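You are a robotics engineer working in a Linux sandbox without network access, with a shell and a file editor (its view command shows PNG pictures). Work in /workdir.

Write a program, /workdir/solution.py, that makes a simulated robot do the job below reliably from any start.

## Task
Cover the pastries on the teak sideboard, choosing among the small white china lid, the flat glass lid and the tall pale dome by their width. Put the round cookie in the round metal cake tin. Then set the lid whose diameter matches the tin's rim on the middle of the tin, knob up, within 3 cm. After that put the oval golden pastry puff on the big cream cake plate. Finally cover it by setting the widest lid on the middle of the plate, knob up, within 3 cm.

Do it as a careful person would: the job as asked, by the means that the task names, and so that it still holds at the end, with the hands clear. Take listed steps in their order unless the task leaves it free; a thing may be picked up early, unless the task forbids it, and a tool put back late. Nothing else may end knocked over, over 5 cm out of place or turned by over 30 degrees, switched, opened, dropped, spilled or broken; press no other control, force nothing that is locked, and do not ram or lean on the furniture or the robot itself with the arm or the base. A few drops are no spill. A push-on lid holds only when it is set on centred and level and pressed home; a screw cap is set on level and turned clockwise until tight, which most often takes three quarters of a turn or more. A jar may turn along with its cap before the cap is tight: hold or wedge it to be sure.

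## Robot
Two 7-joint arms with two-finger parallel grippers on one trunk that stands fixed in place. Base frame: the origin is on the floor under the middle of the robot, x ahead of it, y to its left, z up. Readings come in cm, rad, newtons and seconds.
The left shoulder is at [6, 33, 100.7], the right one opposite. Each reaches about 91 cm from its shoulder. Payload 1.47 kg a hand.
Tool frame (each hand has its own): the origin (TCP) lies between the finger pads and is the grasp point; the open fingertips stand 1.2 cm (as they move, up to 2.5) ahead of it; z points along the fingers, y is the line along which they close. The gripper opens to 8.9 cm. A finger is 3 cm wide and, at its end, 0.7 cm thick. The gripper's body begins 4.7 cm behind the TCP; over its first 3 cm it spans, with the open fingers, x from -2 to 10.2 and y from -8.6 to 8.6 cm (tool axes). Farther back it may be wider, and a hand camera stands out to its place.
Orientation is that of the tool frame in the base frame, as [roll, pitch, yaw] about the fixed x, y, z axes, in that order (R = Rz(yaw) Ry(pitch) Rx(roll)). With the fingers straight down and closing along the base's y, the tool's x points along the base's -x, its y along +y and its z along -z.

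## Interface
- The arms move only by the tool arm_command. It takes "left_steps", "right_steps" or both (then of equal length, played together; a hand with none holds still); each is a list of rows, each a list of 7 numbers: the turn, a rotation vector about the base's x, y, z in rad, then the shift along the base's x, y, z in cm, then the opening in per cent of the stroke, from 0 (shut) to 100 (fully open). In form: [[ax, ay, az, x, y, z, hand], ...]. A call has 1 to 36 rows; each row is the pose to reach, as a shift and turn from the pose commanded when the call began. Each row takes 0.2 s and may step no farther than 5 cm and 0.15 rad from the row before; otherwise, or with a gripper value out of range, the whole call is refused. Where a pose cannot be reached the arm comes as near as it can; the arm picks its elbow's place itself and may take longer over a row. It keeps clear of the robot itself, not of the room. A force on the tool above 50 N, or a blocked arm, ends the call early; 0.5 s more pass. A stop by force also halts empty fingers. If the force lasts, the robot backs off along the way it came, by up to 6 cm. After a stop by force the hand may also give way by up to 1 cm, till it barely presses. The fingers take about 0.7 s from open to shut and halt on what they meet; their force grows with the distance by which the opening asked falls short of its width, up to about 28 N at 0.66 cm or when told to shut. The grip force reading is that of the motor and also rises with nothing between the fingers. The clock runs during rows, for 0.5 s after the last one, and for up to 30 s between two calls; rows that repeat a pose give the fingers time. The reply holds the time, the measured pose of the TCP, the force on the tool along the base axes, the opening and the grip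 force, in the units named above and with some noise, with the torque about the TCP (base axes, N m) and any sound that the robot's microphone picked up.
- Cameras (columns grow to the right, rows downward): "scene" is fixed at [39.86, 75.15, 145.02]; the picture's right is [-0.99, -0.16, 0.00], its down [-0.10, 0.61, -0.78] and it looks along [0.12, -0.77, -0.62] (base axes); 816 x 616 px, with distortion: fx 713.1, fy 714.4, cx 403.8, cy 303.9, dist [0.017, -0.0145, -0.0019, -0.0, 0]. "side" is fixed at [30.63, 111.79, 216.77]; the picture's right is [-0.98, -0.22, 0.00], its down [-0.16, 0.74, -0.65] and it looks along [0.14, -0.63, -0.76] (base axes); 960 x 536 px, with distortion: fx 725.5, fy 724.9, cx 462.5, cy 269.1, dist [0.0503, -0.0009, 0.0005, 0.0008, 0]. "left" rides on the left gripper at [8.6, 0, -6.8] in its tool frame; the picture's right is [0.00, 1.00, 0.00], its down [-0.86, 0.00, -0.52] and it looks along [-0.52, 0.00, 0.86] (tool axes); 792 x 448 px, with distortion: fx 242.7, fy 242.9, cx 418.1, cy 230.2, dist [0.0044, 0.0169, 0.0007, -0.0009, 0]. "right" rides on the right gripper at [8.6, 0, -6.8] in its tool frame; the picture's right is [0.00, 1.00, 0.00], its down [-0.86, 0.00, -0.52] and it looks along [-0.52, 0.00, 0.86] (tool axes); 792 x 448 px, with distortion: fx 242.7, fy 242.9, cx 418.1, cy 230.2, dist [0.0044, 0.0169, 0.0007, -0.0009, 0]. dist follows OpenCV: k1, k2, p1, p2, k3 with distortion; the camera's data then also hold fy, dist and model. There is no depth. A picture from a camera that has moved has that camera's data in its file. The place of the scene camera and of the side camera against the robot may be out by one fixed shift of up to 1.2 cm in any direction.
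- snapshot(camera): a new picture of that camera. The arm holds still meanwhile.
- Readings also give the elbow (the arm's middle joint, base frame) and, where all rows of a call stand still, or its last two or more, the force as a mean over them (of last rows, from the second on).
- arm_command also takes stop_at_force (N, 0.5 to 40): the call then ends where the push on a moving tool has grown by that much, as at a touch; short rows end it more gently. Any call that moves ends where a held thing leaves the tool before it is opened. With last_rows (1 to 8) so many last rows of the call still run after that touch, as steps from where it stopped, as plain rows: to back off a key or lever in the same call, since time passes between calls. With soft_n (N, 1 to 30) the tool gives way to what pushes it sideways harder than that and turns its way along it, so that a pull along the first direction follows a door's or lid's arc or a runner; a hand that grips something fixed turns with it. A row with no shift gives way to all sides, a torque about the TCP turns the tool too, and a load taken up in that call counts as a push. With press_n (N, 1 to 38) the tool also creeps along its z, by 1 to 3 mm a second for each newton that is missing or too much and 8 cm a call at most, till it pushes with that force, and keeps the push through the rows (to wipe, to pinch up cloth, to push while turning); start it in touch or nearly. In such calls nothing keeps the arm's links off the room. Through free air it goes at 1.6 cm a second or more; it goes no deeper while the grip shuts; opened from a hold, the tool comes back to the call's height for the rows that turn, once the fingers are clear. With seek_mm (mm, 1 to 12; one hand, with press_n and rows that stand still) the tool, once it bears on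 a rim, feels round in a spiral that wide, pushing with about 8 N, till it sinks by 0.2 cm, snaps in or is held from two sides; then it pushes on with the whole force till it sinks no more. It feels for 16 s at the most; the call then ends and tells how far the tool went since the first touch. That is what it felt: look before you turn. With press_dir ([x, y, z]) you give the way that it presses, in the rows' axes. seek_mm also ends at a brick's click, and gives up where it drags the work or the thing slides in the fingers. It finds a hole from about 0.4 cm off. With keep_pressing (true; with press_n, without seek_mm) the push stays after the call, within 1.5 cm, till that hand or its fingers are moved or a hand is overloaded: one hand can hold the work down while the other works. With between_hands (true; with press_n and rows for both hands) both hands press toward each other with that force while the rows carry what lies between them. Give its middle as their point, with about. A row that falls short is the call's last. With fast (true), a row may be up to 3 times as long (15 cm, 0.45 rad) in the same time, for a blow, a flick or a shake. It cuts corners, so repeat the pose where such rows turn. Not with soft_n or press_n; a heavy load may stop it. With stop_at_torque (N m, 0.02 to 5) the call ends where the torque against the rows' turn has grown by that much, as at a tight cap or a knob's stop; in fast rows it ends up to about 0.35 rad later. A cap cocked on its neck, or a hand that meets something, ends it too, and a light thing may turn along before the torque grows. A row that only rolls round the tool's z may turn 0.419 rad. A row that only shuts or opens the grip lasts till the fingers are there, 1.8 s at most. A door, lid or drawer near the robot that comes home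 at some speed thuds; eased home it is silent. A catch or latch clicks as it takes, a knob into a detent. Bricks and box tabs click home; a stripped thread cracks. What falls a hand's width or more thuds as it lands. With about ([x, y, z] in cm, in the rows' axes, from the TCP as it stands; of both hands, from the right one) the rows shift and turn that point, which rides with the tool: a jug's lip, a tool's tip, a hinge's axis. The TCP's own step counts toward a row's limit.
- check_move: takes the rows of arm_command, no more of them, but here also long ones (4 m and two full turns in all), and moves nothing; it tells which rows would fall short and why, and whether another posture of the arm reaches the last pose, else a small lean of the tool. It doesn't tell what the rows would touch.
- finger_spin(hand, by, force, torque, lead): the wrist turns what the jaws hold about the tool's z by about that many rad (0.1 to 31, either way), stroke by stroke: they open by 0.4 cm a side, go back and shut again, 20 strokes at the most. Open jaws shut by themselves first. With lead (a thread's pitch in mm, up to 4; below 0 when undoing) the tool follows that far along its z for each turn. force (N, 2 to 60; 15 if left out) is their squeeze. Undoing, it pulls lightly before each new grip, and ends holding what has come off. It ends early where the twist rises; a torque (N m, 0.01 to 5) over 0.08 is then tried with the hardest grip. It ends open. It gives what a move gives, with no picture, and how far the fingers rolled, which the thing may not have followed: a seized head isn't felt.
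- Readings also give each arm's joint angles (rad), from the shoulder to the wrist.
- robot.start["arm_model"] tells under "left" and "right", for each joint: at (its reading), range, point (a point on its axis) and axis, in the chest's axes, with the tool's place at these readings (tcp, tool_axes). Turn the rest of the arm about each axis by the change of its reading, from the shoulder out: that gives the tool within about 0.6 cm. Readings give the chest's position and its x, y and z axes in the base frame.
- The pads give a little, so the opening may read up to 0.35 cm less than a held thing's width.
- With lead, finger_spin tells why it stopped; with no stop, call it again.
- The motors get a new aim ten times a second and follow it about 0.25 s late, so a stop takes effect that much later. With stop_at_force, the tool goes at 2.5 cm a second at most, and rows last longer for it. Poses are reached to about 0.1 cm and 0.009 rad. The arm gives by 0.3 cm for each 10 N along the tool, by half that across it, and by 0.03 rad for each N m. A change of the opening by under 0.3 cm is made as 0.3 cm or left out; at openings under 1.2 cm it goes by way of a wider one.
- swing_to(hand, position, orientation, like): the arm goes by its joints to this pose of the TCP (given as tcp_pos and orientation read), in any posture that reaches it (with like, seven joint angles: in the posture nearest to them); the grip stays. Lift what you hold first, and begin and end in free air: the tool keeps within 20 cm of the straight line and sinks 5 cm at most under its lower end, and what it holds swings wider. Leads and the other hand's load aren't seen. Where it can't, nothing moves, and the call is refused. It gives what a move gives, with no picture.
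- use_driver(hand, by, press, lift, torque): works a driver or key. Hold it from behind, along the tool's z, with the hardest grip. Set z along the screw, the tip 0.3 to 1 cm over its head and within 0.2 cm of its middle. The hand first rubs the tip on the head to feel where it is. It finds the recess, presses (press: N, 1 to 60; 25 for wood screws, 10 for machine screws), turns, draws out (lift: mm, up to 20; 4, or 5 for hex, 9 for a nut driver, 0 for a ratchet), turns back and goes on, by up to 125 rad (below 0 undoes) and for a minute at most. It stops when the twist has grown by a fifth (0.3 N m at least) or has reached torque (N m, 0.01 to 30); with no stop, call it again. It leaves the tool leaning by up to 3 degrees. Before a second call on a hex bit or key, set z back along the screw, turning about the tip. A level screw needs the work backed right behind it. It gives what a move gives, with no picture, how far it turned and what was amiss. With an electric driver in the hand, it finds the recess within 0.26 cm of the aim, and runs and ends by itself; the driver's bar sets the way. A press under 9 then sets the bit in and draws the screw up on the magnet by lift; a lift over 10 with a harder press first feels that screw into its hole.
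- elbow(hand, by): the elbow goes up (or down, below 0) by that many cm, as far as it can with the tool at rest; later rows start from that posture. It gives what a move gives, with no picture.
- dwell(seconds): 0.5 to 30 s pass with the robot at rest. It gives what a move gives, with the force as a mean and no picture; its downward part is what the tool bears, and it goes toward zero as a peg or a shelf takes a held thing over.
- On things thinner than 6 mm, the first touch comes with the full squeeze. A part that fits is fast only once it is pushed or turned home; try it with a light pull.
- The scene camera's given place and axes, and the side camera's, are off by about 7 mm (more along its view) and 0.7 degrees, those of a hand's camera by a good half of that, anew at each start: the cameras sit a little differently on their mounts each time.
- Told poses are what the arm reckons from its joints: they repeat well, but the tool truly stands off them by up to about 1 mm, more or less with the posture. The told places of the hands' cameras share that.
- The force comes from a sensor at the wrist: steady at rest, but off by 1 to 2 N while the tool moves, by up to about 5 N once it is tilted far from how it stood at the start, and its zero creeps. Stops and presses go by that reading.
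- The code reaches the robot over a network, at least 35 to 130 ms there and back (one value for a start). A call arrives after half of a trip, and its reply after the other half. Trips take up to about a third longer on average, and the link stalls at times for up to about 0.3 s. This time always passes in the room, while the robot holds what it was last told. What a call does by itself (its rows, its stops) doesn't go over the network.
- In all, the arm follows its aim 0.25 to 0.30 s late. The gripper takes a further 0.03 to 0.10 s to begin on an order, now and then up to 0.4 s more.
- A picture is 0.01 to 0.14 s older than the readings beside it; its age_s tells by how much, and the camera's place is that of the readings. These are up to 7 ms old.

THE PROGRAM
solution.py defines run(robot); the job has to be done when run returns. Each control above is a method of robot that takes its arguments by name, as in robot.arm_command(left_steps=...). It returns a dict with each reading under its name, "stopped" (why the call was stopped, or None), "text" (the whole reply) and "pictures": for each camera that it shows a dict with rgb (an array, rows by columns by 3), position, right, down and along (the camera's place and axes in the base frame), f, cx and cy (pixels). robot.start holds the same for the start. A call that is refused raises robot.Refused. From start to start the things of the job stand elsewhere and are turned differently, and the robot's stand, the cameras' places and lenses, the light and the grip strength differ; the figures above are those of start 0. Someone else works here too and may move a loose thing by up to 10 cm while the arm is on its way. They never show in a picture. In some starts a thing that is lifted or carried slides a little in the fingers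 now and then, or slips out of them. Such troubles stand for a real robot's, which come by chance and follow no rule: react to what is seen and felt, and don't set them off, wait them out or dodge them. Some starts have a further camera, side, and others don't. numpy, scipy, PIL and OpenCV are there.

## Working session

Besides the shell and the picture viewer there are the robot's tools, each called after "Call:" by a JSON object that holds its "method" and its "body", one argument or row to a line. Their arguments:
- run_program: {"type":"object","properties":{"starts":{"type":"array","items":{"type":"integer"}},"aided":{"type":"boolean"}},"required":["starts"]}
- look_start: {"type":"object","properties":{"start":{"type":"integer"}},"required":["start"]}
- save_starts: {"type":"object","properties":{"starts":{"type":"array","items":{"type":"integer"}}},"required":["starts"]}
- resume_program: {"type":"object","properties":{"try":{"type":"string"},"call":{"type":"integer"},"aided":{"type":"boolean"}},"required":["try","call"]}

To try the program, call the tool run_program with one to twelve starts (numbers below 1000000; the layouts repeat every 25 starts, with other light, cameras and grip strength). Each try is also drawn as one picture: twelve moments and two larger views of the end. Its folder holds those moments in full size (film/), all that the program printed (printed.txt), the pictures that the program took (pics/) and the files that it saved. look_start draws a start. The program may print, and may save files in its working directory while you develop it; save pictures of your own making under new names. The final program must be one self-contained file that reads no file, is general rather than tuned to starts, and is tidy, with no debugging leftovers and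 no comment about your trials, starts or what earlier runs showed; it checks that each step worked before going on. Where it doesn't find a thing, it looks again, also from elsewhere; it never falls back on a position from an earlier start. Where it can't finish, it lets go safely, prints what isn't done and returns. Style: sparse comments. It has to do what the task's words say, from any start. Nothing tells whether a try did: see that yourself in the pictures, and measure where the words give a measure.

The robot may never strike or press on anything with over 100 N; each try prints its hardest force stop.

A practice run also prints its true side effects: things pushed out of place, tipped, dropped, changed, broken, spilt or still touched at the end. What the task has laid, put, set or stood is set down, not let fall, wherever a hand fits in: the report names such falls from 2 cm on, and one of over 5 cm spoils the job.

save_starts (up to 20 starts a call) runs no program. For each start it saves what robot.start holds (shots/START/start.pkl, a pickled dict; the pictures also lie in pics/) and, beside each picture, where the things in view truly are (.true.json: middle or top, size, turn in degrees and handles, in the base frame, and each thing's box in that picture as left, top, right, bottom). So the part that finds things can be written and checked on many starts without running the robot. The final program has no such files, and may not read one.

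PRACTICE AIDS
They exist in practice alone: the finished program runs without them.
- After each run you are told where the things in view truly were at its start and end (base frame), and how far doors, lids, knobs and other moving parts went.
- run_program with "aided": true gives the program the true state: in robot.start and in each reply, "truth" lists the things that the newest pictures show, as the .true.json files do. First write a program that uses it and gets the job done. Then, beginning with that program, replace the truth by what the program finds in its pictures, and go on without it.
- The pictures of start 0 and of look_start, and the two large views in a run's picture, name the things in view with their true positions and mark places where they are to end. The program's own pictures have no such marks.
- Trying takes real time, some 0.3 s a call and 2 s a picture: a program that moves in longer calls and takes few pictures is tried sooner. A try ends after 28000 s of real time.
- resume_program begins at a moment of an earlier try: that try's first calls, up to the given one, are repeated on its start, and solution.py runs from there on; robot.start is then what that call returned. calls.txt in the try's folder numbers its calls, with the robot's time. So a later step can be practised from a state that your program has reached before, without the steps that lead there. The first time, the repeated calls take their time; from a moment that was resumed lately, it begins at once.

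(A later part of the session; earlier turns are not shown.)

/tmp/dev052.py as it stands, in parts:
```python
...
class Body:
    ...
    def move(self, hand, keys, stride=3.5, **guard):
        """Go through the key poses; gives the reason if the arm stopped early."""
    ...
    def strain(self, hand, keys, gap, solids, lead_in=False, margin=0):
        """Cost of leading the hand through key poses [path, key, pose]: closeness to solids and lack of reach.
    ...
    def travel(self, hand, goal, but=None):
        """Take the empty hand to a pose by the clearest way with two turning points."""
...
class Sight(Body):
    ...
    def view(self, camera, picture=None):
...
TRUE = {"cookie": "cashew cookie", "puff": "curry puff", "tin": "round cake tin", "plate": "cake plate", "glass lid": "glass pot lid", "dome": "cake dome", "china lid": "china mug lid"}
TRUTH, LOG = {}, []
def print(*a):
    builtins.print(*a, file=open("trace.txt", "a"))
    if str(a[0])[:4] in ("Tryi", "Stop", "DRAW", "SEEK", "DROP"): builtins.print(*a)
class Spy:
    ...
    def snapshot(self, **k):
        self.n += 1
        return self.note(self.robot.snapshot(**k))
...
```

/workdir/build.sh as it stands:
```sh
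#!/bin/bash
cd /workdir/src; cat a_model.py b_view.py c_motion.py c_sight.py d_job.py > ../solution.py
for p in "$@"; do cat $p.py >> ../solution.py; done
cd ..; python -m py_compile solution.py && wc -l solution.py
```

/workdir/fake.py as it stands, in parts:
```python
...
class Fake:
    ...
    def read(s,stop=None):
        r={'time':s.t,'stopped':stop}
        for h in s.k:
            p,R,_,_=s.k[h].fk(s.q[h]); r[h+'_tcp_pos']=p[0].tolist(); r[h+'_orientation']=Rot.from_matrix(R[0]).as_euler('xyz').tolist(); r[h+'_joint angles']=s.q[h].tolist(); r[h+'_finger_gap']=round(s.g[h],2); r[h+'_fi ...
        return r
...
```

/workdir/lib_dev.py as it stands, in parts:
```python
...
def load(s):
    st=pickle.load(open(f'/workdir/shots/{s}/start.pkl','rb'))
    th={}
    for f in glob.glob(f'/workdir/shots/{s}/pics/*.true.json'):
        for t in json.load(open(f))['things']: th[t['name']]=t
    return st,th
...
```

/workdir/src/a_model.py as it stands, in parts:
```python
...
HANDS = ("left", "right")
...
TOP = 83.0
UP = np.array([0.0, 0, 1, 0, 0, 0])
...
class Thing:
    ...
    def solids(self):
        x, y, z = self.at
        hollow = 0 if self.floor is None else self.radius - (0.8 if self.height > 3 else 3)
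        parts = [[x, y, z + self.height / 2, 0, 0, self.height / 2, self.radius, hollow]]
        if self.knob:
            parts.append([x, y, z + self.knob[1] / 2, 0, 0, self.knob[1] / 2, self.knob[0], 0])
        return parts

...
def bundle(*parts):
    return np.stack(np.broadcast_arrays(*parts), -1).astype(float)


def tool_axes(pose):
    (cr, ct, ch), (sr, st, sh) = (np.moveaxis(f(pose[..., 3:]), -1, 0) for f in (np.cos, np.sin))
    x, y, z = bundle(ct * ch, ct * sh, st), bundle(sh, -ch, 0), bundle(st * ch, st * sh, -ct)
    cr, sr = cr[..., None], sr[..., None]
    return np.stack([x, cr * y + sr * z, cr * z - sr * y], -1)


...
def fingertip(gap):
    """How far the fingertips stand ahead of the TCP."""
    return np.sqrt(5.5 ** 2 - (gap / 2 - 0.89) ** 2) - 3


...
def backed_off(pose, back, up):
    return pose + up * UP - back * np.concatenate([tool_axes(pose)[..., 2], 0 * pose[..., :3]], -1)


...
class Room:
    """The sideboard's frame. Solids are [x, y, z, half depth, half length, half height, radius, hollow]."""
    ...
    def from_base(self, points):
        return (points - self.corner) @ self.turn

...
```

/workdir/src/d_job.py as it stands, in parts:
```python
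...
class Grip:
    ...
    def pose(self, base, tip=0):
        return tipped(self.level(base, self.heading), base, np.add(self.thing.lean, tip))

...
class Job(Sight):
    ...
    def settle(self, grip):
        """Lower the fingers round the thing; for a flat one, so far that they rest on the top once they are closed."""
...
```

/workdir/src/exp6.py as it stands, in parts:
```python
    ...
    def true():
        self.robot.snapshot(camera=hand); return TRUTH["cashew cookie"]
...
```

```bash
cd /workdir && grep -vE 'FIT' runs/086_start6120/trace.txt | cut -c1-210 | sed -n 1,90p; grep 'FIT glass' runs/086_start6120/trace.txt
```

```text
#1 7.5 r n7 [ 27.29 -34.85 113.55] [ -0.   2. 160.] F[-0.1, -0.2, 0.3] gap 8.88 0.1N  
#2 10.8 l n13 [ 53.31   1.87 103.68] [  0.  10. -86.] F[0.0, 0.6, -0.1] gap 8.88 0.0N  
#3 13.9 l n12 [ 52.59  -1.05 112.17] [ 0. 16. -3.] F[0.1, 0.2, -0.2] gap 8.88 0.0N  
ROOM [ 40.31 -34.5    0.  ] -0.1 {'scene': array([1.97, 1.39, 1.42]), 'right': array([-0.06,  0.22,  0.31]), 'left': array([ 0.13, -0.15, -0.2 ]), 'side': array([ 0.5 ,  0.38, -1.91])} {'left': np.float64(0.881
PLAN cookie left cost 20.8 hd -70 tilt 3 roll 0 swing -3 shy 0.0 short 0.0 aside [-0.33  0.06] span 4.9 skew -70 V [0. 0.] H [5. 5. 6. 6. 6. 6. 7. 7. 7. 7.] cpu 0.27
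CHOSE cookie l21
#5 18.3 l n11 [ 51.21 -17.69  95.42] [  0.   3. -70.] F[-0.2, 0.2, 0.5] gap 6.48 0.0N  
#9 23.5 l n3 [ 51.87 -18.4   88.25] [  0.   3. -70.] F[0.2, 0.1, 0.5] gap 6.48 0.1N  
#11 25.5 l n6 [ 51.82 -18.53  86.1 ] [  0.   3. -70.] F[-0.1, 0.3, 0.2] gap 6.48 0.0N  
#12 27.7 l n8 [ 51.86 -18.44  85.05] [  0.   3. -70.] F[-0.1, 0.3, 0.4] gap 6.48 0.3N in row 8 (left hand): the force on the tool changed by as much as was asked; the commanded pose now li 
#13 28.6 l n1 [ 51.87 -18.43  85.18] [  0.   3. -70.] F[-0.4, 0.6, 0.1] gap 6.48 0.1N  
#17 31.5 l n1 [ 51.87 -18.46  85.34] [ -0.   3. -70.] F[0.2, 0.7, 2.2] gap 5.0 0.5N  
#18 33.1 l n1 [ 51.87 -18.48  85.37] [  0.   3. -70.] F[0.0, 0.9, 3.6] gap 5.0 10.1N  
#19 34.4 l n3 [ 51.89 -18.44  86.16] [  0.   3. -70.] F[0.0, 0.1, 0.0] gap 5.0 9.4N  
#20 35.7 l n3 [ 51.82 -18.42  87.94] [ -0.   3. -70.] F[0.0, 0.2, -0.4] gap 5.0 9.4N  
#21 38.6 l n11 [54.14 -4.63 93.02] [  0.   3. -72.] F[-0.4, 0.4, 0.2] gap 5.0 9.2N  
#25 42.3 l n12 [54.13 -4.65 87.42] [  0.   3. -72.] F[-0.4, 0.2, 0.5] gap 5.0 10.1N  
#26 44.6 l n8 [54.16 -4.66 86.09] [  0.   3. -72.] F[-0.3, 0.3, -0.1] gap 5.0 9.2N  
#27 45.8 l n3 [54.15 -4.64 85.87] [  0.   3. -72.] F[-0.4, 0.5, 0.0] gap 5.0 9.9N  
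#28 46.9 l n1 [54.15 -4.63 85.87] [  0.   3. -72.] F[-0.3, 0.5, 0.2] gap 5.96 0.0N  
#29 48.1 l n3 [54.02 -4.39 95.82] [  0.   3. -72.] F[-0.3, 0.5, 0.2] gap 5.96 0.0N  
PLAN glass lid left cost 15.8 hd -2 tilt 45 roll 0 swing -8 shy 0.0 short 0.0 aside [-0.23 -0.34] span 3.5 skew -2 V [-0.8  5.  -8.3 18. ] H [-1.  3.  3.  3.  3.  3.  3.  3.  3.  3.] cpu 0.35
CHOSE glass lid l16
#33 53.4 l n13 [69.   -3.97 96.62] [-0. 45. -2.] F[-0.6, 0.0, 0.5] gap 5.96 0.0N  
#37 58.4 l n2 [72.07 -3.65 90.77] [-0. 45. -2.] F[-0.5, 0.2, 0.4] gap 5.96 0.1N  
#39 60.7 l n7 [73.39 -3.97 88.33] [-0. 45. -2.] F[-0.6, 0.4, 0.5] gap 5.96 0.1N  
#43 63.7 l n1 [73.39 -3.94 88.32] [-0. 45. -2.] F[-1.5, 0.2, 1.2] gap 3.56 24.6N  
#44 65.0 l n3 [73.39 -3.86 89.29] [-0. 45. -2.] F[-0.5, 0.3, -2.4] gap 3.56 24.7N  
#45 69.2 l n18 [65.2  14.15 93.59] [ 0. 45. -2.] F[-0.6, 0.6, -2.3] gap 3.56 24.4N  
#46 72.2 l n11 [53.34 -4.61 96.96] [ 0. 45. -3.] F[-0.6, 0.5, -2.1] gap 3.56 24.4N  
#50 73.9 l n2 [53.41 -4.6  96.16] [ 0. 45. -3.] F[-0.7, 0.4, -1.9] gap 3.56 24.5N  
#51 75.2 l n3 [53.44 -4.61 94.71] [ 0. 45. -3.] F[-0.7, 0.4, -1.6] gap 3.56 25.2N  
#52 76.9 l n7 [53.42 -4.63 94.34] [ 0. 45. -3.] F[-0.8, 0.1, -1.4] gap 3.56 24.8N in row 6 (left hand): the force on the tool changed by as much as was asked; the commanded pose now li 
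#53 77.9 l n1 [53.43 -4.63 94.36] [ 0. 45. -3.] F[-0.7, 0.1, 0.6] gap 5.6 0.1N  
#54 79.3 l n3 [ 49.8   -4.43 102.81] [ 0. 45. -3.] F[-0.4, 0.3, 0.4] gap 5.6 0.1N  
PLAN puff left cost 20.8 hd 44 tilt -12 roll -7 swing -10 shy 0.0 short 0.1 aside [2.11 2.68] span 3.8 skew 2 V [1.5 4.9 1.7 6.9] H [ 6.  6. 10. 10. 10. 10.  7.  2.  2.  2.] cpu 0.29
CHOSE puff l21
#58 84.1 l n12 [ 49.78 -23.54  95.99] [ -7. -12.  45.] F[-0.3, 0.3, 0.0] gap 5.32 0.0N  
#62 89.5 l n3 [ 46.86 -27.69  89.15] [ -7. -12.  44.] F[-0.3, 0.2, 0.2] gap 5.32 0.1N  
#64 91.8 l n3 [ 47.06 -26.67  96.88] [ -7. -12.  45.] F[-0.5, 0.4, 0.5] gap 5.32 0.0N  
PLAN puff left cost 9.7 hd 43 tilt 3 roll -4 swing 9 shy 0.0 short 0.2 aside [1.14 0.77] span 3.8 skew -1 V [ 2.5 -1.3  2.5 -1.2] H [ 6.  6. 10. 10. 10. 10.  7.  2.  2.  2.] cpu 0.37
CHOSE puff l10
#68 95.5 l n7 [ 46.81 -18.43  95.91] [-4.  3. 43.] F[-0.7, 0.2, 0.2] gap 5.32 0.1N  
#72 101.0 l n3 [ 45.78 -19.31  88.91] [-4.  3. 43.] F[-0.6, 0.2, 0.2] gap 5.32 0.0N  
#74 103.3 l n7 [ 46.06 -19.49  85.88] [-4.  3. 44.] F[-0.3, 0.5, 0.4] gap 5.32 0.0N  
#78 106.0 l n1 [ 46.08 -19.48  85.91] [-4.  3. 44.] F[-0.4, 0.5, 0.6] gap 3.88 0.0N  
#79 107.8 l n1 [ 46.05 -19.49  85.93] [-4.  3. 44.] F[-0.3, 0.4, 0.6] gap 3.52 7.5N  
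#80 108.9 l n2 [ 45.97 -19.36  86.95] [-4.  3. 43.] F[-0.2, 0.0, 0.2] gap 3.52 7.2N  
#81 110.8 l n6 [ 48.6  -20.69  88.45] [-4.  3. 43.] F[-0.2, 0.2, -0.1] gap 3.52 7.3N  
#82 115.9 l n22 [57.94 20.01 89.21] [-4.  3. 84.] F[-0.3, 0.3, 0.1] gap 3.52 7.6N  
#86 117.3 l n1 [57.91 20.03 88.83] [-4.  3. 84.] F[-0.5, 0.1, 0.1] gap 3.52 7.2N  
#87 119.8 l n9 [57.91 20.05 87.38] [-4.  3. 84.] F[-0.4, 0.4, 0.0] gap 3.52 7.4N  
#88 122.8 l n21 [57.97 20.08 86.75] [-4.  3. 84.] F[-0.3, 0.0, 0.8] gap 3.52 7.0N in row 12 (left hand): the force on the tool changed by as much as was asked; the commanded pose now l 
#89 123.8 l n1 [57.97 20.08 86.75] [-4.  3. 84.] F[-0.2, 0.3, 0.6] gap 4.84 0.0N  
#90 125.2 l n3 [57.5  19.85 96.77] [-4.  3. 84.] F[-0.1, 0.5, 0.2] gap 4.84 0.0N  
PLAN dome left cost 2.0 hd -18 tilt 43 roll 0 swing 2 shy 0.0 short 0.0 aside [-0.13 -0.67] span 2.4 skew -18 V [-4.1  1.1 -3.1  1.7] H [ 7. 11. 11. 11. 11. 11. 12.  8.  8.  5.] cpu 0.34
CHOSE dome l2
#94 131.3 l n16 [ 63.11 -22.84 105.19] [  0.  43. -18.] F[-0.2, 0.0, 0.8] gap 4.84 0.1N  
#98 135.8 l n2 [ 65.94 -23.09  99.22] [ -0.  43. -17.] F[-0.5, 0.4, 0.7] gap 4.84 0.1N  
#100 138.0 l n7 [ 67.19 -23.59  96.82] [  0.  43. -18.] F[-0.3, 0.1, 0.4] gap 4.84 0.1N  
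#104 140.4 l n1 [ 67.17 -23.62  96.86] [  0.  43. -18.] F[-0.7, 0.7, 0.7] gap 2.52 24.9N  
#105 141.5 l n2 [ 67.21 -23.59  97.7 ] [  0.  43. -18.] F[-0.8, 0.4, -1.5] gap 2.52 24.7N  
#106 143.6 l n7 [ 64.17 -21.89  99.46] [  0.  43. -18.] F[-0.2, 0.2, -1.4] gap 2.52 25.2N  
#107 148.7 l n22 [ 57.43  20.34 103.03] [ -0.  43. -17.] F[-0.4, 0.2, -1.6] gap 2.52 25.0N  
#111 151.4 l n7 [57.39 20.22 99.67] [ -0.  43. -17.] F[-0.4, 0.0, -1.6] gap 2.52 24.8N  
#112 152.6 l n3 [57.35 20.21 98.34] [ -0.  43. -17.] F[-0.2, 0.2, -1.6] gap 2.52 24.9N  
#113 154.5 l n8 [57.42 20.2  97.85] [  0.  43. -17.] F[-0.7, 0.0, 0.3] gap 2.52 24.9N in row 6 (left hand): the force on the tool changed by as much as was asked; the commanded pose now li 
#114 155.5 l n1 [57.41 20.21 97.85] [  0.  43. -17.] F[-0.3, 0.1, 0.6] gap 4.56 0.1N  
#115 157.0 l n3 [ 54.07  21.21 106.53] [ -0.  43. -17.] F[-0.4, 0.0, 0.4] gap 4.56 0.1N  
#119 161.1 l n8 [ 53.05   1.15 112.13] [-0. 16. -3.] F[-0.4, 0.2, 0.5] gap 4.56 0.1N  
   FIT glass lid v4 #0 0.62 (was 0.00) [73.83 -5.25 83.  ] yaw 0 lean [0. 0.] moved 0.0 err 1.3 tilt 0 cpu 0.7
   FIT glass lid v1 #4 0.66 (was 0.00) [74.15 -3.75 83.  ] yaw 0 lean [0. 0.] moved 1.5 err 0.3 tilt 0 cpu 0.0
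   FIT glass lid v3 #8 0.93 (was 0.92) [74.09 -3.71 83.  ] yaw 0 lean [0. 0.] moved 0.1 err 0.3 tilt 0 cpu 0.6
   FIT glass lid v3 #16 0.85 (was 0.84) [74.11 -3.71 83.  ] yaw 0 lean [0. 0.] moved 0.1 err 0.3 tilt 0 cpu 0.7
   FIT glass lid v3 #32 0.96 (was 0.96) [74.13 -3.75 83.  ] yaw 0 lean [0. 0.] moved 0.0 err 0.3 tilt 0 cpu 0.1
   FIT glass lid v1 #36 0.76 (was 0.75) [74.11 -3.81 83.  ] yaw 0 lean [0. 0.] moved 0.1 err 0.2 tilt 0 cpu 0.0
   FIT glass lid v1 #38 0.69 (was 0.66) [74.07 -3.91 83.  ] yaw 0 lean [0. 0.] moved 0.1 err 0.1 tilt 0 cpu 0.0
   FIT glass lid v1 #42 0.60 (was 0.59) [74.04 -3.94 83.  ] yaw 0 lean [0. 0.] moved 0.0 err 0.1 tilt 0 cpu 0.0
   FIT glass lid v3 #57 1.12 (was 1.09) [54.18 -4.47 89.  ] yaw -0 lean [0. 0.] moved 0.2 err 0.2 tilt 0 cpu 0.5
   FIT glass lid v1 #57 0.80 (was 0.80) [54.17 -4.46 89.  ] yaw -0 lean [0. 0.] moved 0.0 err 0.2 tilt 0 cpu 0.0
   FIT glass lid v3 #61 0.92 (was 0.91) [54.21 -4.16 89.  ] yaw -0 lean [0. 0.] moved 0.3 err 0.5 tilt 0 cpu 0.6
   FIT glass lid v3 #67 0.96 (was 0.95) [54.13 -4.17 89.  ] yaw -0 lean [0. 0.] moved 0.3 err 0.4 tilt 0 cpu 0.1
   FIT glass lid v3 #71 0.88 (was 0.87) [54.23 -3.86 89.  ] yaw -0 lean [0. 0.] moved 0.6 err 0.8 tilt 0 cpu 0.5
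   FIT glass lid v3 #77 0.90 (was 0.89) [54.13 -4.19 89.  ] yaw 0 lean [0. 0.] moved 0.3 err 0.4 tilt 0 cpu 0.6
   FIT glass lid v3 #93 0.09 (was 0.04) [58.55  6.5  87.58] yaw 0 lean [-28.  13.] moved 11.9 err 13.2 tilt 0 cpu 0.5
   FIT glass lid v3 #97 0.85 (was 0.84) [54.24 -4.19 89.  ] yaw 0 lean [0. 0.] moved 0.3 err 0.5 tilt 0 cpu 0.6
   FIT glass lid v3 #103 0.92 (was 0.91) [54.27 -4.2  89.  ] yaw 0 lean [0. 0.] moved 0.3 err 0.5 tilt 0 cpu 0.6
   FIT glass lid v3 #118 0.66 (was 0.64) [54.3  -4.23 89.  ] yaw -0 lean [0. 0.] moved 0.3 err 0.5 tilt 0 cpu 0.6
   FIT glass lid v3 #122 1.22 (was 1.22) [54.12 -4.23 89.  ] yaw -0 lean [0. 0.] moved 0.2 err 0.4 tilt 0 cpu 0.1
```

View /workdir/runs/086_start6120/film.png

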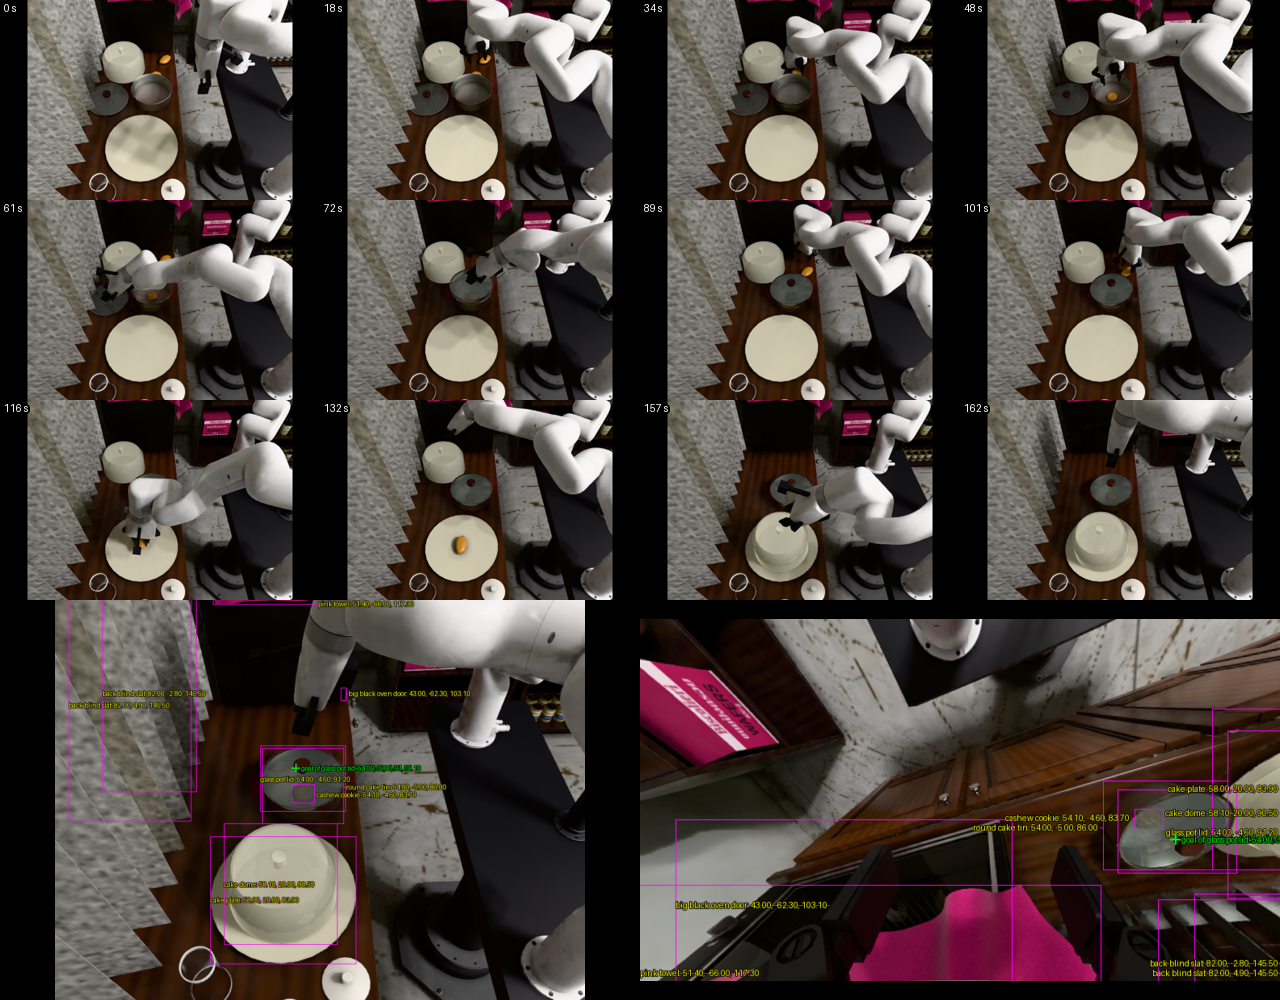

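```bash
cd /workdir && cat > src/exp9.py <<'E'


# development only: resume in mid-run with the room and the things given
_spy_init = Spy.__init__
def spy_init(self, robot):
    _spy_init(self, robot)
    self.start["pictures"] = {c: self.snapshot(camera=c)["pictures"][c] for c in ("scene", "side", "left", "right")}
Spy.__init__ = spy_init
def survey(self):
    self.room = Room(40.31, -34.5, np.radians(-0.1))
    self.errors = {'scene': np.array([1.97, 1.39, 1.42]), 'right': np.array([-0.06, 0.22, 0.31]), 'left': np.array([0.13, -0.15, -0.2]), 'side': np.array([0.5, 0.38, -1.91])}
    self.trust = dict.fromkeys(HANDS, 0.9)
    for thing in self.things:
        t = TRUTH[TRUE[thing.name]]
        thing.settle(np.array([*t["centre"][:2], TOP + 0.3 * (thing.name == "cookie"), np.radians(-136) if thing.oval else 0, 0, 0, 1]))
        thing.width = 2 * thing.rings[0][1]
        print("SEED", thing.name, thing.at, self.room.from_base(thing.at))
Job.survey = survey
E
./build.sh dev aided_tail exp9
```

```text
1330 solution.py
```

Call:
{"method": "resume_program", "body": {
  "try": "083_start6120",
  "call": 40,
  "aided": true
}}

```text
start 6120: the program crashed; ended at 63 s after 4 calls; force stops 0; side effects: none; picture: runs/087_start6120/film.png
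truly, at the start (base frame, cm): cashew cookie middle [51.8, -18.4, 83.4], turned -115.0 degrees; round cake tin middle [54.0, -5.0, 86.0], turned -90.0 degrees; glass pot lid middle [74.0, -4.0, 85.2], turned -90.0 degrees; curry puff middle [46.9, -28.5, 84.3], turned -136.0 degrees; cake plate middle [58.0, 20.0, 83.9], turned -90.0 degrees; cake dome middle [67.7, -24.0, 89.5], turned -90.0 degrees; china mug lid middle [47.0, 37.0, 84.5], turned -90.0 degrees; drinking glass middle [56.0, 45.0, 88.8], turned -90.0 degrees
truly, at the end (base frame, cm): cashew cookie middle [54.0, -4.4, 83.7], turned -117.0 degrees; round cake tin middle [54.0, -5.0, 86.0], turned -90.0 degrees; glass pot lid middle [78.2, 0.6, 85.2], turned -89.0 degrees; curry puff middle [46.9, -28.5, 84.3], turned -136.0 degrees; cake plate middle [58.0, 20.0, 83.9], turned -90.0 degrees; cake dome middle [67.7, -24.0, 89.5], turned -90.0 degrees; big black oven door middle [43.0, -62.3, 103.1], turned to 0.0 degrees (shut 0.0, open 88.0); pink towel middle [51.4, -66.0, 117.3], its own corners [[40.9, -33.8, 103.7], [42.1, -100.9, 104.9], [72.2, -98.2, 113.3], [72.1, -34.3, 113.0]], 69% lying open; drinking glass middle [70.0, 37.0, 88.8], turned -90.0 degrees
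truly, parts that move: big black oven door turns from 0 (shut) to 88 (open) degrees: 0 at the start, 0 to 0 on the way, 0 at the end
Traceback (most recent call last):
  File "solution.py", line 1290, in run
    _run(Spy(robot))
    ~~~~^^^^^^^^^^^^
  File "solution.py", line 1222, in run
    job.do()
    ~~~~~~^^
  File "solution.py", line 1199, in do
    self.survey()
    ~~~~~~~~~~~^^
  File "solution.py", line 1326, in survey
    t = TRUTH[TRUE[thing.name]]
        ~~~~~^^^^^^^^^^^^^^^^^^
KeyError: 'china mug lid'
```

```bash
cd /workdir && python - <<'E'
s=open('src/exp9.py').read()
s=s.replace('t = TRUTH[TRUE[thing.name]]','t = TRUTH.get(TRUE[thing.name], {"centre": [47, 37, 84.5]})')
open('src/exp9.py','w').write(s)
E
./build.sh dev aided_tail exp9
```

```text
1330 solution.py
```

Call:
{"method": "resume_program", "body": {
  "try": "083_start6120",
  "call": 40,
  "aided": true
}}

```text
start 6120: the program ran to its end; ended at 269 s after 81 calls; force stops 0; side effects: none; picture: runs/088_start6120/film.png
truly, at the start (base frame, cm): cashew cookie middle [51.8, -18.4, 83.4], turned -115.0 degrees; round cake tin middle [54.0, -5.0, 86.0], turned -90.0 degrees; glass pot lid middle [74.0, -4.0, 85.2], turned -90.0 degrees; curry puff middle [46.9, -28.5, 84.3], turned -136.0 degrees; cake plate middle [58.0, 20.0, 83.9], turned -90.0 degrees; cake dome middle [67.7, -24.0, 89.5], turned -90.0 degrees; china mug lid middle [47.0, 37.0, 84.5], turned -90.0 degrees; drinking glass middle [56.0, 45.0, 88.8], turned -90.0 degrees
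truly, at the end (base frame, cm): cashew cookie middle [53.9, -4.5, 83.7], turned -116.0 degrees; round cake tin middle [53.8, -5.1, 86.0], turned -90.0 degrees; glass pot lid middle [78.4, 0.5, 85.2], turned -89.0 degrees; curry puff middle [46.9, -28.5, 84.3], turned -136.0 degrees; cake plate middle [58.0, 20.0, 83.9], turned -90.0 degrees; cake dome middle [67.7, -24.0, 89.5], turned -90.0 degrees; big black oven door middle [43.0, -62.3, 103.1], turned to 0.0 degrees (shut 0.0, open 88.0); drinking glass middle [70.0, 37.0, 88.8], turned -90.0 degrees; china mug lid middle [47.0, 37.0, 84.5], turned -90.0 degrees; pink towel middle [51.4, -66.0, 117.3], its own corners [[40.9, -33.8, 103.7], [42.1, -100.9, 104.9], [72.2, -98.2, 113.3], [72.1, -34.3, 113.0]], 69% lying open; drinking glass middle [66.0, 45.0, 88.8], turned -90.0 degrees; thai tea box middle [53.2, -2.1, 52.1], turned -82.0 degrees; drinking glass middle [56.0, 45.0, 88.8], turned -90.0 degrees
truly, parts that move: big black oven door turns from 0 (shut) to 88 (open) degrees: 0 at the start, 0 to 0 on the way, 0 at the end
DRAW glass lid [78.2  0.6 83. ] [72.18  0.2  83.  ]
DRAW glass lid [78.16  0.69 83.  ] [72.19  0.34 83.  ]
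DRAW glass lid [78.22  0.69 83.  ] [72.16  0.28 83.  ]
DRAW glass lid [78.18  0.72 83.  ] [72.11  0.45 83.  ]
DRAW glass lid [78.26  0.62 83.  ] [72.19  0.35 83.  ]
DRAW glass lid [78.26  0.64 83.  ] [72.17  0.24 83.  ]
DRAW glass lid [78.27  0.65 83.  ] [72.2   0.37 83.  ]
DRAW glass lid [78.32  0.66 83.  ] [72.09  0.5  83.  ]
DRAW glass lid [78.33  0.59 83.  ] [72.1   0.57 83.  ]
DRAW glass lid [78.33  0.59 83.  ] [72.18  0.32 83.  ]
DRAW glass lid [78.33  0.61 83.  ] [72.09  0.46 83.  ]
Stopped: the glass lid could not be brought to the tin. Not done: matching lid on the tin; puff onto the plate; widest lid on the plate.
```

```bash
cd /workdir && grep -vE 'FIT' runs/088_start6120/trace.txt | cut -c1-210 | sed -n 1,60p
```

```text
SEED cookie [54.  -4.4 83.3] [13.64 30.12 83.3 ]
SEED puff [ 46.9 -28.5  83. ] [ 6.58  6.01 83.  ]
SEED tin [54. -5. 83.] [13.64 29.52 83.  ]
SEED plate [58. 20. 83.] [17.59 54.53 83.  ]
SEED china lid [47. 37. 83.] [ 6.57 71.51 83.  ]
SEED glass lid [78.2  0.6 83. ] [37.83 35.17 83.  ]
SEED dome [ 67.7 -24.   83. ] [27.37 10.55 83.  ]
PLAN glass lid left cost 488.4 hd 6 tilt 50 roll 0 swing -2 shy 0.0 short 0.2 aside [-0.38  0.73] span 3.5 skew 6 V [ -5.    4.9 -13.4  11.8] H [3. 3. 3. 3. 3. 3. 3. 3. 3. 3.] cpu 0.41
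PLAN    binds s0:-2.2@3/b10 miss 0.06 @ 7 of 21
PLAN glass lid right cost 490.1 hd -3 tilt 50 roll 0 swing -6 shy 0.1 short 0.3 aside [-2.35 -0.6 ] span 3.5 skew -3 V [ -5.    4.9 -13.4  11.8] H [3. 3. 3. 3. 3. 3. 3. 3. 3. 3.] cpu 0.47
PLAN    binds s0:-2.2@3/b0 miss 0.03 @ 5 of 21
PLAN glass lid left cost 487.7 hd 5 tilt 49 roll 0 swing 5 shy 0.1 short 0.0 aside [-1.15 -0.87] span 3.5 skew 5 V [ -5.    4.9 -13.4  11.8] H [3. 3. 3. 3. 3. 3. 3. 3. 3. 3.] cpu 1.32
PLAN    binds s0:-2.2@3/b10 miss 0.09 @ 7 of 21
PLAN glass lid right cost 489.5 hd -3 tilt 50 roll 0 swing 3 shy 0.1 short 0.2 aside [-1.47  0.9 ] span 3.5 skew -3 V [ -5.    4.9 -13.4  11.8] H [3. 3. 3. 3. 3. 3. 3. 3. 3. 3.] cpu 1.32
PLAN    binds s0:-2.2@3/b0 miss 0.03 @ 5 of 21
CHOSE glass lid l488
PLAN glass lid left cost 344.5 hd 1 tilt 53 roll 0 swing -19 shy 0.4 short 0.2 aside [0.04 2.36] span 3.5 skew 1 V [] H [0. 0. 0. 0. 1. 1. 1. 1. 1. 1.] cpu 0.23
PLAN    binds s0:-1.4@5/b10 s10:0.2@14/b19 miss 0.05 @ 5 of 16
PLAN glass lid right cost 351.4 hd 4 tilt 53 roll 0 swing 0 shy 0.3 short 0.3 aside [ 1.23 -2.39] span 3.5 skew 4 V [] H [0. 0. 0. 0. 1. 1. 1. 1. 1. 1.] cpu 0.33
PLAN    binds s0:-1.4@5/b10 s10:-0.1@13/b9 miss 0.04 @ 13 of 15
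PLAN glass lid left cost 337.7 hd -4 tilt 51 roll 0 swing -24 shy 0.8 short 0.4 aside [-0.83 -0.99] span 3.5 skew -4 V [] H [0. 0. 0. 0. 1. 1. 1. 1. 1. 1.] cpu 0.79
PLAN    binds s0:-1.3@5/b0 s10:1.5@14/b15 miss 0.04 @ 16 of 17
PLAN glass lid right cost 343.4 hd -8 tilt 52 roll 0 swing 7 shy 0.6 short 0.1 aside [-0.25  1.98] span 3.5 skew -8 V [] H [0. 0. 0. 0. 1. 1. 1. 1. 1. 1.] cpu 0.93
PLAN    binds s0:-1.3@5/b0 s10:0.1@14/b9 miss 0.05 @ 5 of 16
CHOSE glass lid l338!
DRAW glass lid [78.2  0.6 83. ] [72.18  0.2  83.  ]
#5 72.5 l n10 [70.25  4.99 92.3 ] [  0.  49. -62.] F[-0.5, 0.4, 0.3] gap 0.0 20.1N  
#6 77.5 l n24 [72.42  0.88 87.  ] [  0.  49. -62.] F[-0.6, 0.6, 0.8] gap 0.0 20.3N in row 22 (left hand): the force on the tool changed by as much as was asked; the commanded pose now l 
#7 80.3 l n11 [66.73  0.66 85.73] [  0.  49. -62.] F[3.2, 0.5, 6.3] gap 0.0 20.6N  
#8 82.4 l n3 [65.1   3.21 91.85] [ -0.  49. -61.] F[-0.5, 0.4, 0.2] gap 0.0 20.0N  
PLAN glass lid left cost 486.9 hd -1 tilt 50 roll 0 swing 2 shy 0.0 short 0.0 aside [-0.34 -0.54] span 3.5 skew -1 V [ -5.    4.6 -13.4  11.8] H [3. 3. 3. 3. 3. 3. 3. 3. 3. 3.] cpu 0.36
PLAN    binds s0:-2.2@3/b10 miss 0.03 @ 0 of 21
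PLAN glass lid right cost 489.1 hd -2 tilt 49 roll 0 swing 5 shy 0.2 short 0.3 aside [-0.77 -0.25] span 3.5 skew -2 V [ -5.    4.6 -13.4  11.8] H [3. 3. 3. 3. 3. 3. 3. 3. 3. 3.] cpu 0.38
PLAN    binds s0:-2.2@3/b0 miss 0.03 @ 5 of 21
PLAN glass lid left cost 486.7 hd -2 tilt 50 roll 0 swing 5 shy 0.1 short 0.1 aside [-1.45 -0.53] span 3.5 skew -2 V [ -5.    4.6 -13.4  11.8] H [3. 3. 3. 3. 3. 3. 3. 3. 3. 3.] cpu 1.20
PLAN    binds s0:-2.2@3/b10 miss 0.04 @ 0 of 21
PLAN glass lid right cost 488.5 hd -0 tilt 50 roll 0 swing 1 shy 0.0 short 0.1 aside [-1.56  1.25] span 3.5 skew -0 V [ -5.    4.6 -13.4  11.8] H [3. 3. 3. 3. 3. 3. 3. 3. 3. 3.] cpu 1.18
PLAN    binds s0:-2.2@3/b0 miss 0.03 @ 5 of 21
CHOSE glass lid l487
PLAN glass lid left cost 343.5 hd 4 tilt 52 roll 0 swing -9 shy 0.4 short 0.2 aside [0.01 2.63] span 3.5 skew 4 V [] H [0. 0. 0. 0. 1. 1. 1. 1. 1. 1.] cpu 0.26
PLAN    binds s0:-1.4@5/b0 s10:0.1@14/b19 miss 0.05 @ 6 of 16
PLAN glass lid right cost 374.7 hd 5 tilt 53 roll 0 swing -10 shy 0.1 short 0.3 aside [-1.51 -1.65] span 3.5 skew 5 V [] H [0. 0. 0. 0. 1. 1. 1. 1. 1. 1.] cpu 0.29
PLAN    binds s0:-1.5@2/b12 s10:0.1@14/b19 miss 0.08 @ 0 of 16
PLAN glass lid left cost 332.5 hd 4 tilt 51 roll 0 swing -33 shy 1.0 short 0.3 aside [-3.97 -1.09] span 3.5 skew 4 V [] H [0. 0. 0. 0. 1. 1. 1. 1. 1. 1.] cpu 0.83
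PLAN    binds s0:-1.3@5/b0 s10:1.5@14/b15 miss 0.03 @ 3 of 17
PLAN glass lid right cost 342.5 hd 5 tilt 52 roll 0 swing -40 shy 0.4 short 0.3 aside [0.92 1.49] span 3.5 skew 5 V [] H [0. 0. 0. 0. 1. 1. 1. 1. 1. 1.] cpu 0.95
PLAN    binds s0:-1.4@4/b0 miss 3.33 @ 0 of 15
CHOSE glass lid l332!
DRAW glass lid [78.16  0.69 83.  ] [72.19  0.34 83.  ]
#12 91.1 l n3 [70.48  5.34 92.15] [ -0.  50. -65.] F[-0.6, 0.4, 0.4] gap 0.0 20.2N  
#13 96.1 l n24 [72.46  1.23 87.01] [  0.  50. -65.] F[-0.3, 0.2, 0.5] gap 0.0 19.6N in row 22 (left hand): the force on the tool changed by as much as was asked; the commanded pose now l 
#14 98.7 l n10 [66.69  0.94 85.71] [  1.  51. -65.] F[2.6, 0.4, 5.7] gap 0.0 20.0N  
#15 100.0 l n3 [65.06  3.66 91.79] [  0.  50. -65.] F[-0.4, 0.0, 0.1] gap 0.0 20.3N  
PLAN glass lid left cost 488.2 hd -5 tilt 50 roll 0 swing -5 shy 0.0 short 0.2 aside [-1.73  0.79] span 3.5 skew -5 V [ -5.    5.  -13.4  11.7] H [3. 3. 3. 3. 3. 3. 3. 3. 3. 3.] cpu 0.41
PLAN    binds s0:-2.2@3/b10 miss 0.03 @ 8 of 21
PLAN glass lid right cost 490.6 hd 7 tilt 50 roll 0 swing -1 shy 0.0 short 0.3 aside [-2.32 -0.75] span 3.5 skew 7 V [ -5.    5.  -13.4  11.7] H [3. 3. 3. 3. 3. 3. 3. 3. 3. 3.] cpu 0.45
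PLAN    binds s0:-2.2@3/b0 miss 0.04 @ 5 of 21
PLAN glass lid left cost 487.9 hd 2 tilt 50 roll 0 swing 5 shy 0.0 short 0.0 aside [-1.25 -0.36] span 3.5 skew 2 V [ -5.    5.  -13.4  11.7] H [3. 3. 3. 3. 3. 3. 3. 3. 3. 3.] cpu 1.52
PLAN    binds s0:-2.2@3/b10 miss 0.02 @ 4 of 21
PLAN glass lid right cost 489.9 hd -0 tilt 49 roll 0 swing 3 shy 0.2 short 0.1 aside [-1.15 -0.53] span 3.5 skew -0 V [ -5.    5.  -13.4  11.7] H [3. 3. 3. 3. 3. 3. 3. 3. 3. 3.] cpu 1.52
```

View /workdir/runs/088_start6120/film.png

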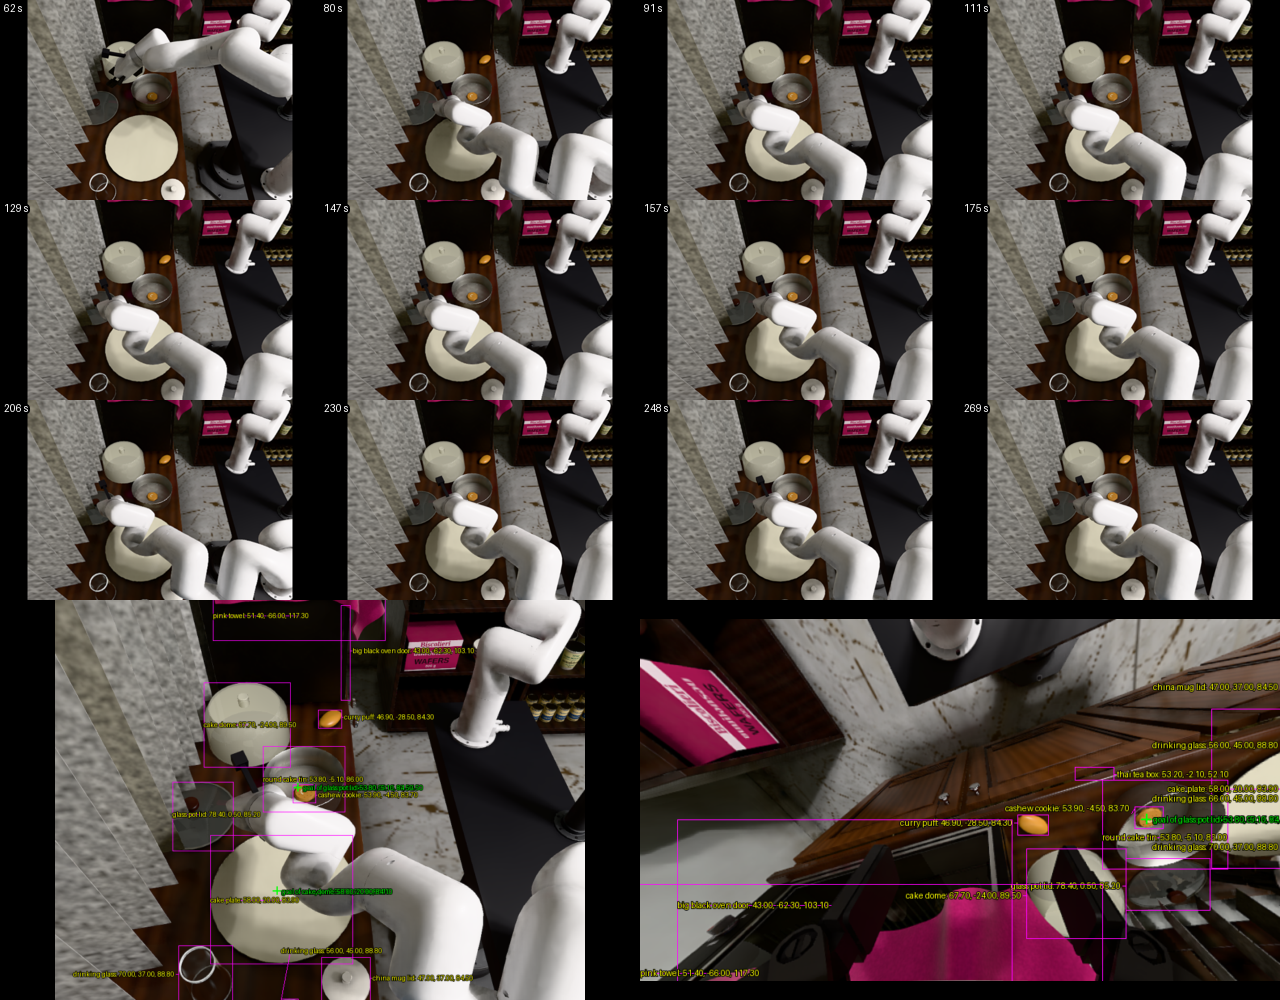

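```bash
cd /workdir && cat > src/exp10.py <<'E'


# development only: try ways of sliding the lid
def do(self):
    self.survey()
    lid, hand = self.things[5], "left"
    for tilt, heading, lead, gap, press in [(0, -1.5, 6.5, 0, 15), (0.25, -1.1, 6.0, 0, 20), (0.85, -0.3, 3.8, 0, 20), (0, -1.5, 7.5, 3, 15)]:
        t = TRUTH[TRUE[lid.name]]["centre"]; lid.at = np.array([*t[:2], TOP])
        spot = lid.at + [-lead, 0, 1.3]
        touch = backed_off(bundle(*spot, 0, tilt, heading), fingertip(gap), 0)
        touch[:3] += 1.5 * np.sign(tilt) * tool_axes(touch)[..., 0]
        keys = np.stack([backed_off(touch, 6, 2), backed_off(touch, 1.5, 1.5), touch, touch - [3, 0, 0, 0, 0, 0]])
        cost = self.strain(hand, keys[None], gap, self.solids(lid), True)[0]
        print("DRAW try", tilt, heading, lead, gap, press, "cost", cost)
        if cost > 150: continue
        self.asked[hand] = gap
        try: self.travel(hand, keys[0])
        except Stuck as e: print("DRAW", e); continue
        self.move(hand, [keys[1], touch - 1.5 * UP], stride=0.4, stop_at_force=3)
        self.move(hand, [self.pose(hand)] * 5, press_n=press, press_dir=[0, 0, -1])
        for _ in range(3):
            self.move(hand, self.pose(hand) - [0.7, 0, 0, 0, 0, 0], stride=0.15, press_n=press, press_dir=[0, 0, -1])
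        self.move(hand, [backed_off(self.pose(hand), 1, 1.5), backed_off(self.pose(hand), 4, 4)])
        self.view("scene"); print("DRAW now", TRUTH[TRUE[lid.name]]["centre"])
Job.do = do
E
./build.sh dev aided_tail exp9 exp10
python - <<'E'
import glob, json, numpy as np, pickle
rows=[]
for f in sorted(glob.glob('shots/*/pics/*.true.json'))[:4]:
    t=json.load(open(f)); t=t if isinstance(t,list) else t.get('things',t)
    for x in t:
        if 'slat' in x['name'] or 'sideboard' in x['name']: print(f, x)
E
```

```text
1355 solution.py
```

Call:
{"method": "resume_program", "body": {
  "try": "083_start6120",
  "call": 40,
  "aided": true
}}

```text
start 6120: the program ran to its end; ended at 95 s after 20 calls; force stops 0; side effects: none; picture: runs/089_start6120/film.png
truly, at the start (base frame, cm): cashew cookie middle [51.8, -18.4, 83.4], turned -115.0 degrees; round cake tin middle [54.0, -5.0, 86.0], turned -90.0 degrees; glass pot lid middle [74.0, -4.0, 85.2], turned -90.0 degrees; curry puff middle [46.9, -28.5, 84.3], turned -136.0 degrees; cake plate middle [58.0, 20.0, 83.9], turned -90.0 degrees; cake dome middle [67.7, -24.0, 89.5], turned -90.0 degrees; china mug lid middle [47.0, 37.0, 84.5], turned -90.0 degrees; drinking glass middle [56.0, 45.0, 88.8], turned -90.0 degrees
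truly, at the end (base frame, cm): cashew cookie middle [54.0, -4.4, 83.7], turned -117.0 degrees; round cake tin middle [54.0, -5.0, 86.0], turned -90.0 degrees; glass pot lid middle [78.6, 0.5, 85.2], turned -89.0 degrees; curry puff middle [46.9, -28.5, 84.3], turned -136.0 degrees; cake plate middle [58.0, 20.0, 83.9], turned -90.0 degrees; cake dome middle [67.7, -24.0, 89.5], turned -90.0 degrees; big black oven door middle [43.0, -62.3, 103.1], turned to 0.0 degrees (shut 0.0, open 88.0); drinking glass middle [70.0, 37.0, 88.8], turned -90.0 degrees; pink towel middle [51.4, -66.0, 117.3], its own corners [[40.9, -33.8, 103.7], [42.1, -100.9, 104.9], [72.2, -98.2, 113.3], [72.1, -34.3, 113.0]], 69% lying open; china mug lid middle [47.0, 37.0, 84.5], turned -90.0 degrees; thai tea box middle [53.2, -2.1, 52.1], turned -82.0 degrees; drinking glass middle [66.0, 45.0, 88.8], turned -90.0 degrees; drinking glass middle [56.0, 45.0, 88.8], turned -90.0 degrees
truly, parts that move: big black oven door turns from 0 (shut) to 88 (open) degrees: 0 at the start, 0 to 0 on the way, 0 at the end
DRAW try 0 -1.5 6.5 0 15 cost 2044.388290951764
DRAW try 0.25 -1.1 6.0 0 20 cost 115.00068383452674
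DRAW now [78.4, 0.5, 85.2]
DRAW try 0.85 -0.3 3.8 0 20 cost 65.31431312742032
DRAW now [78.6, 0.5, 85.2]
DRAW try 0 -1.5 7.5 3 15 cost 1704.4195069122206
```

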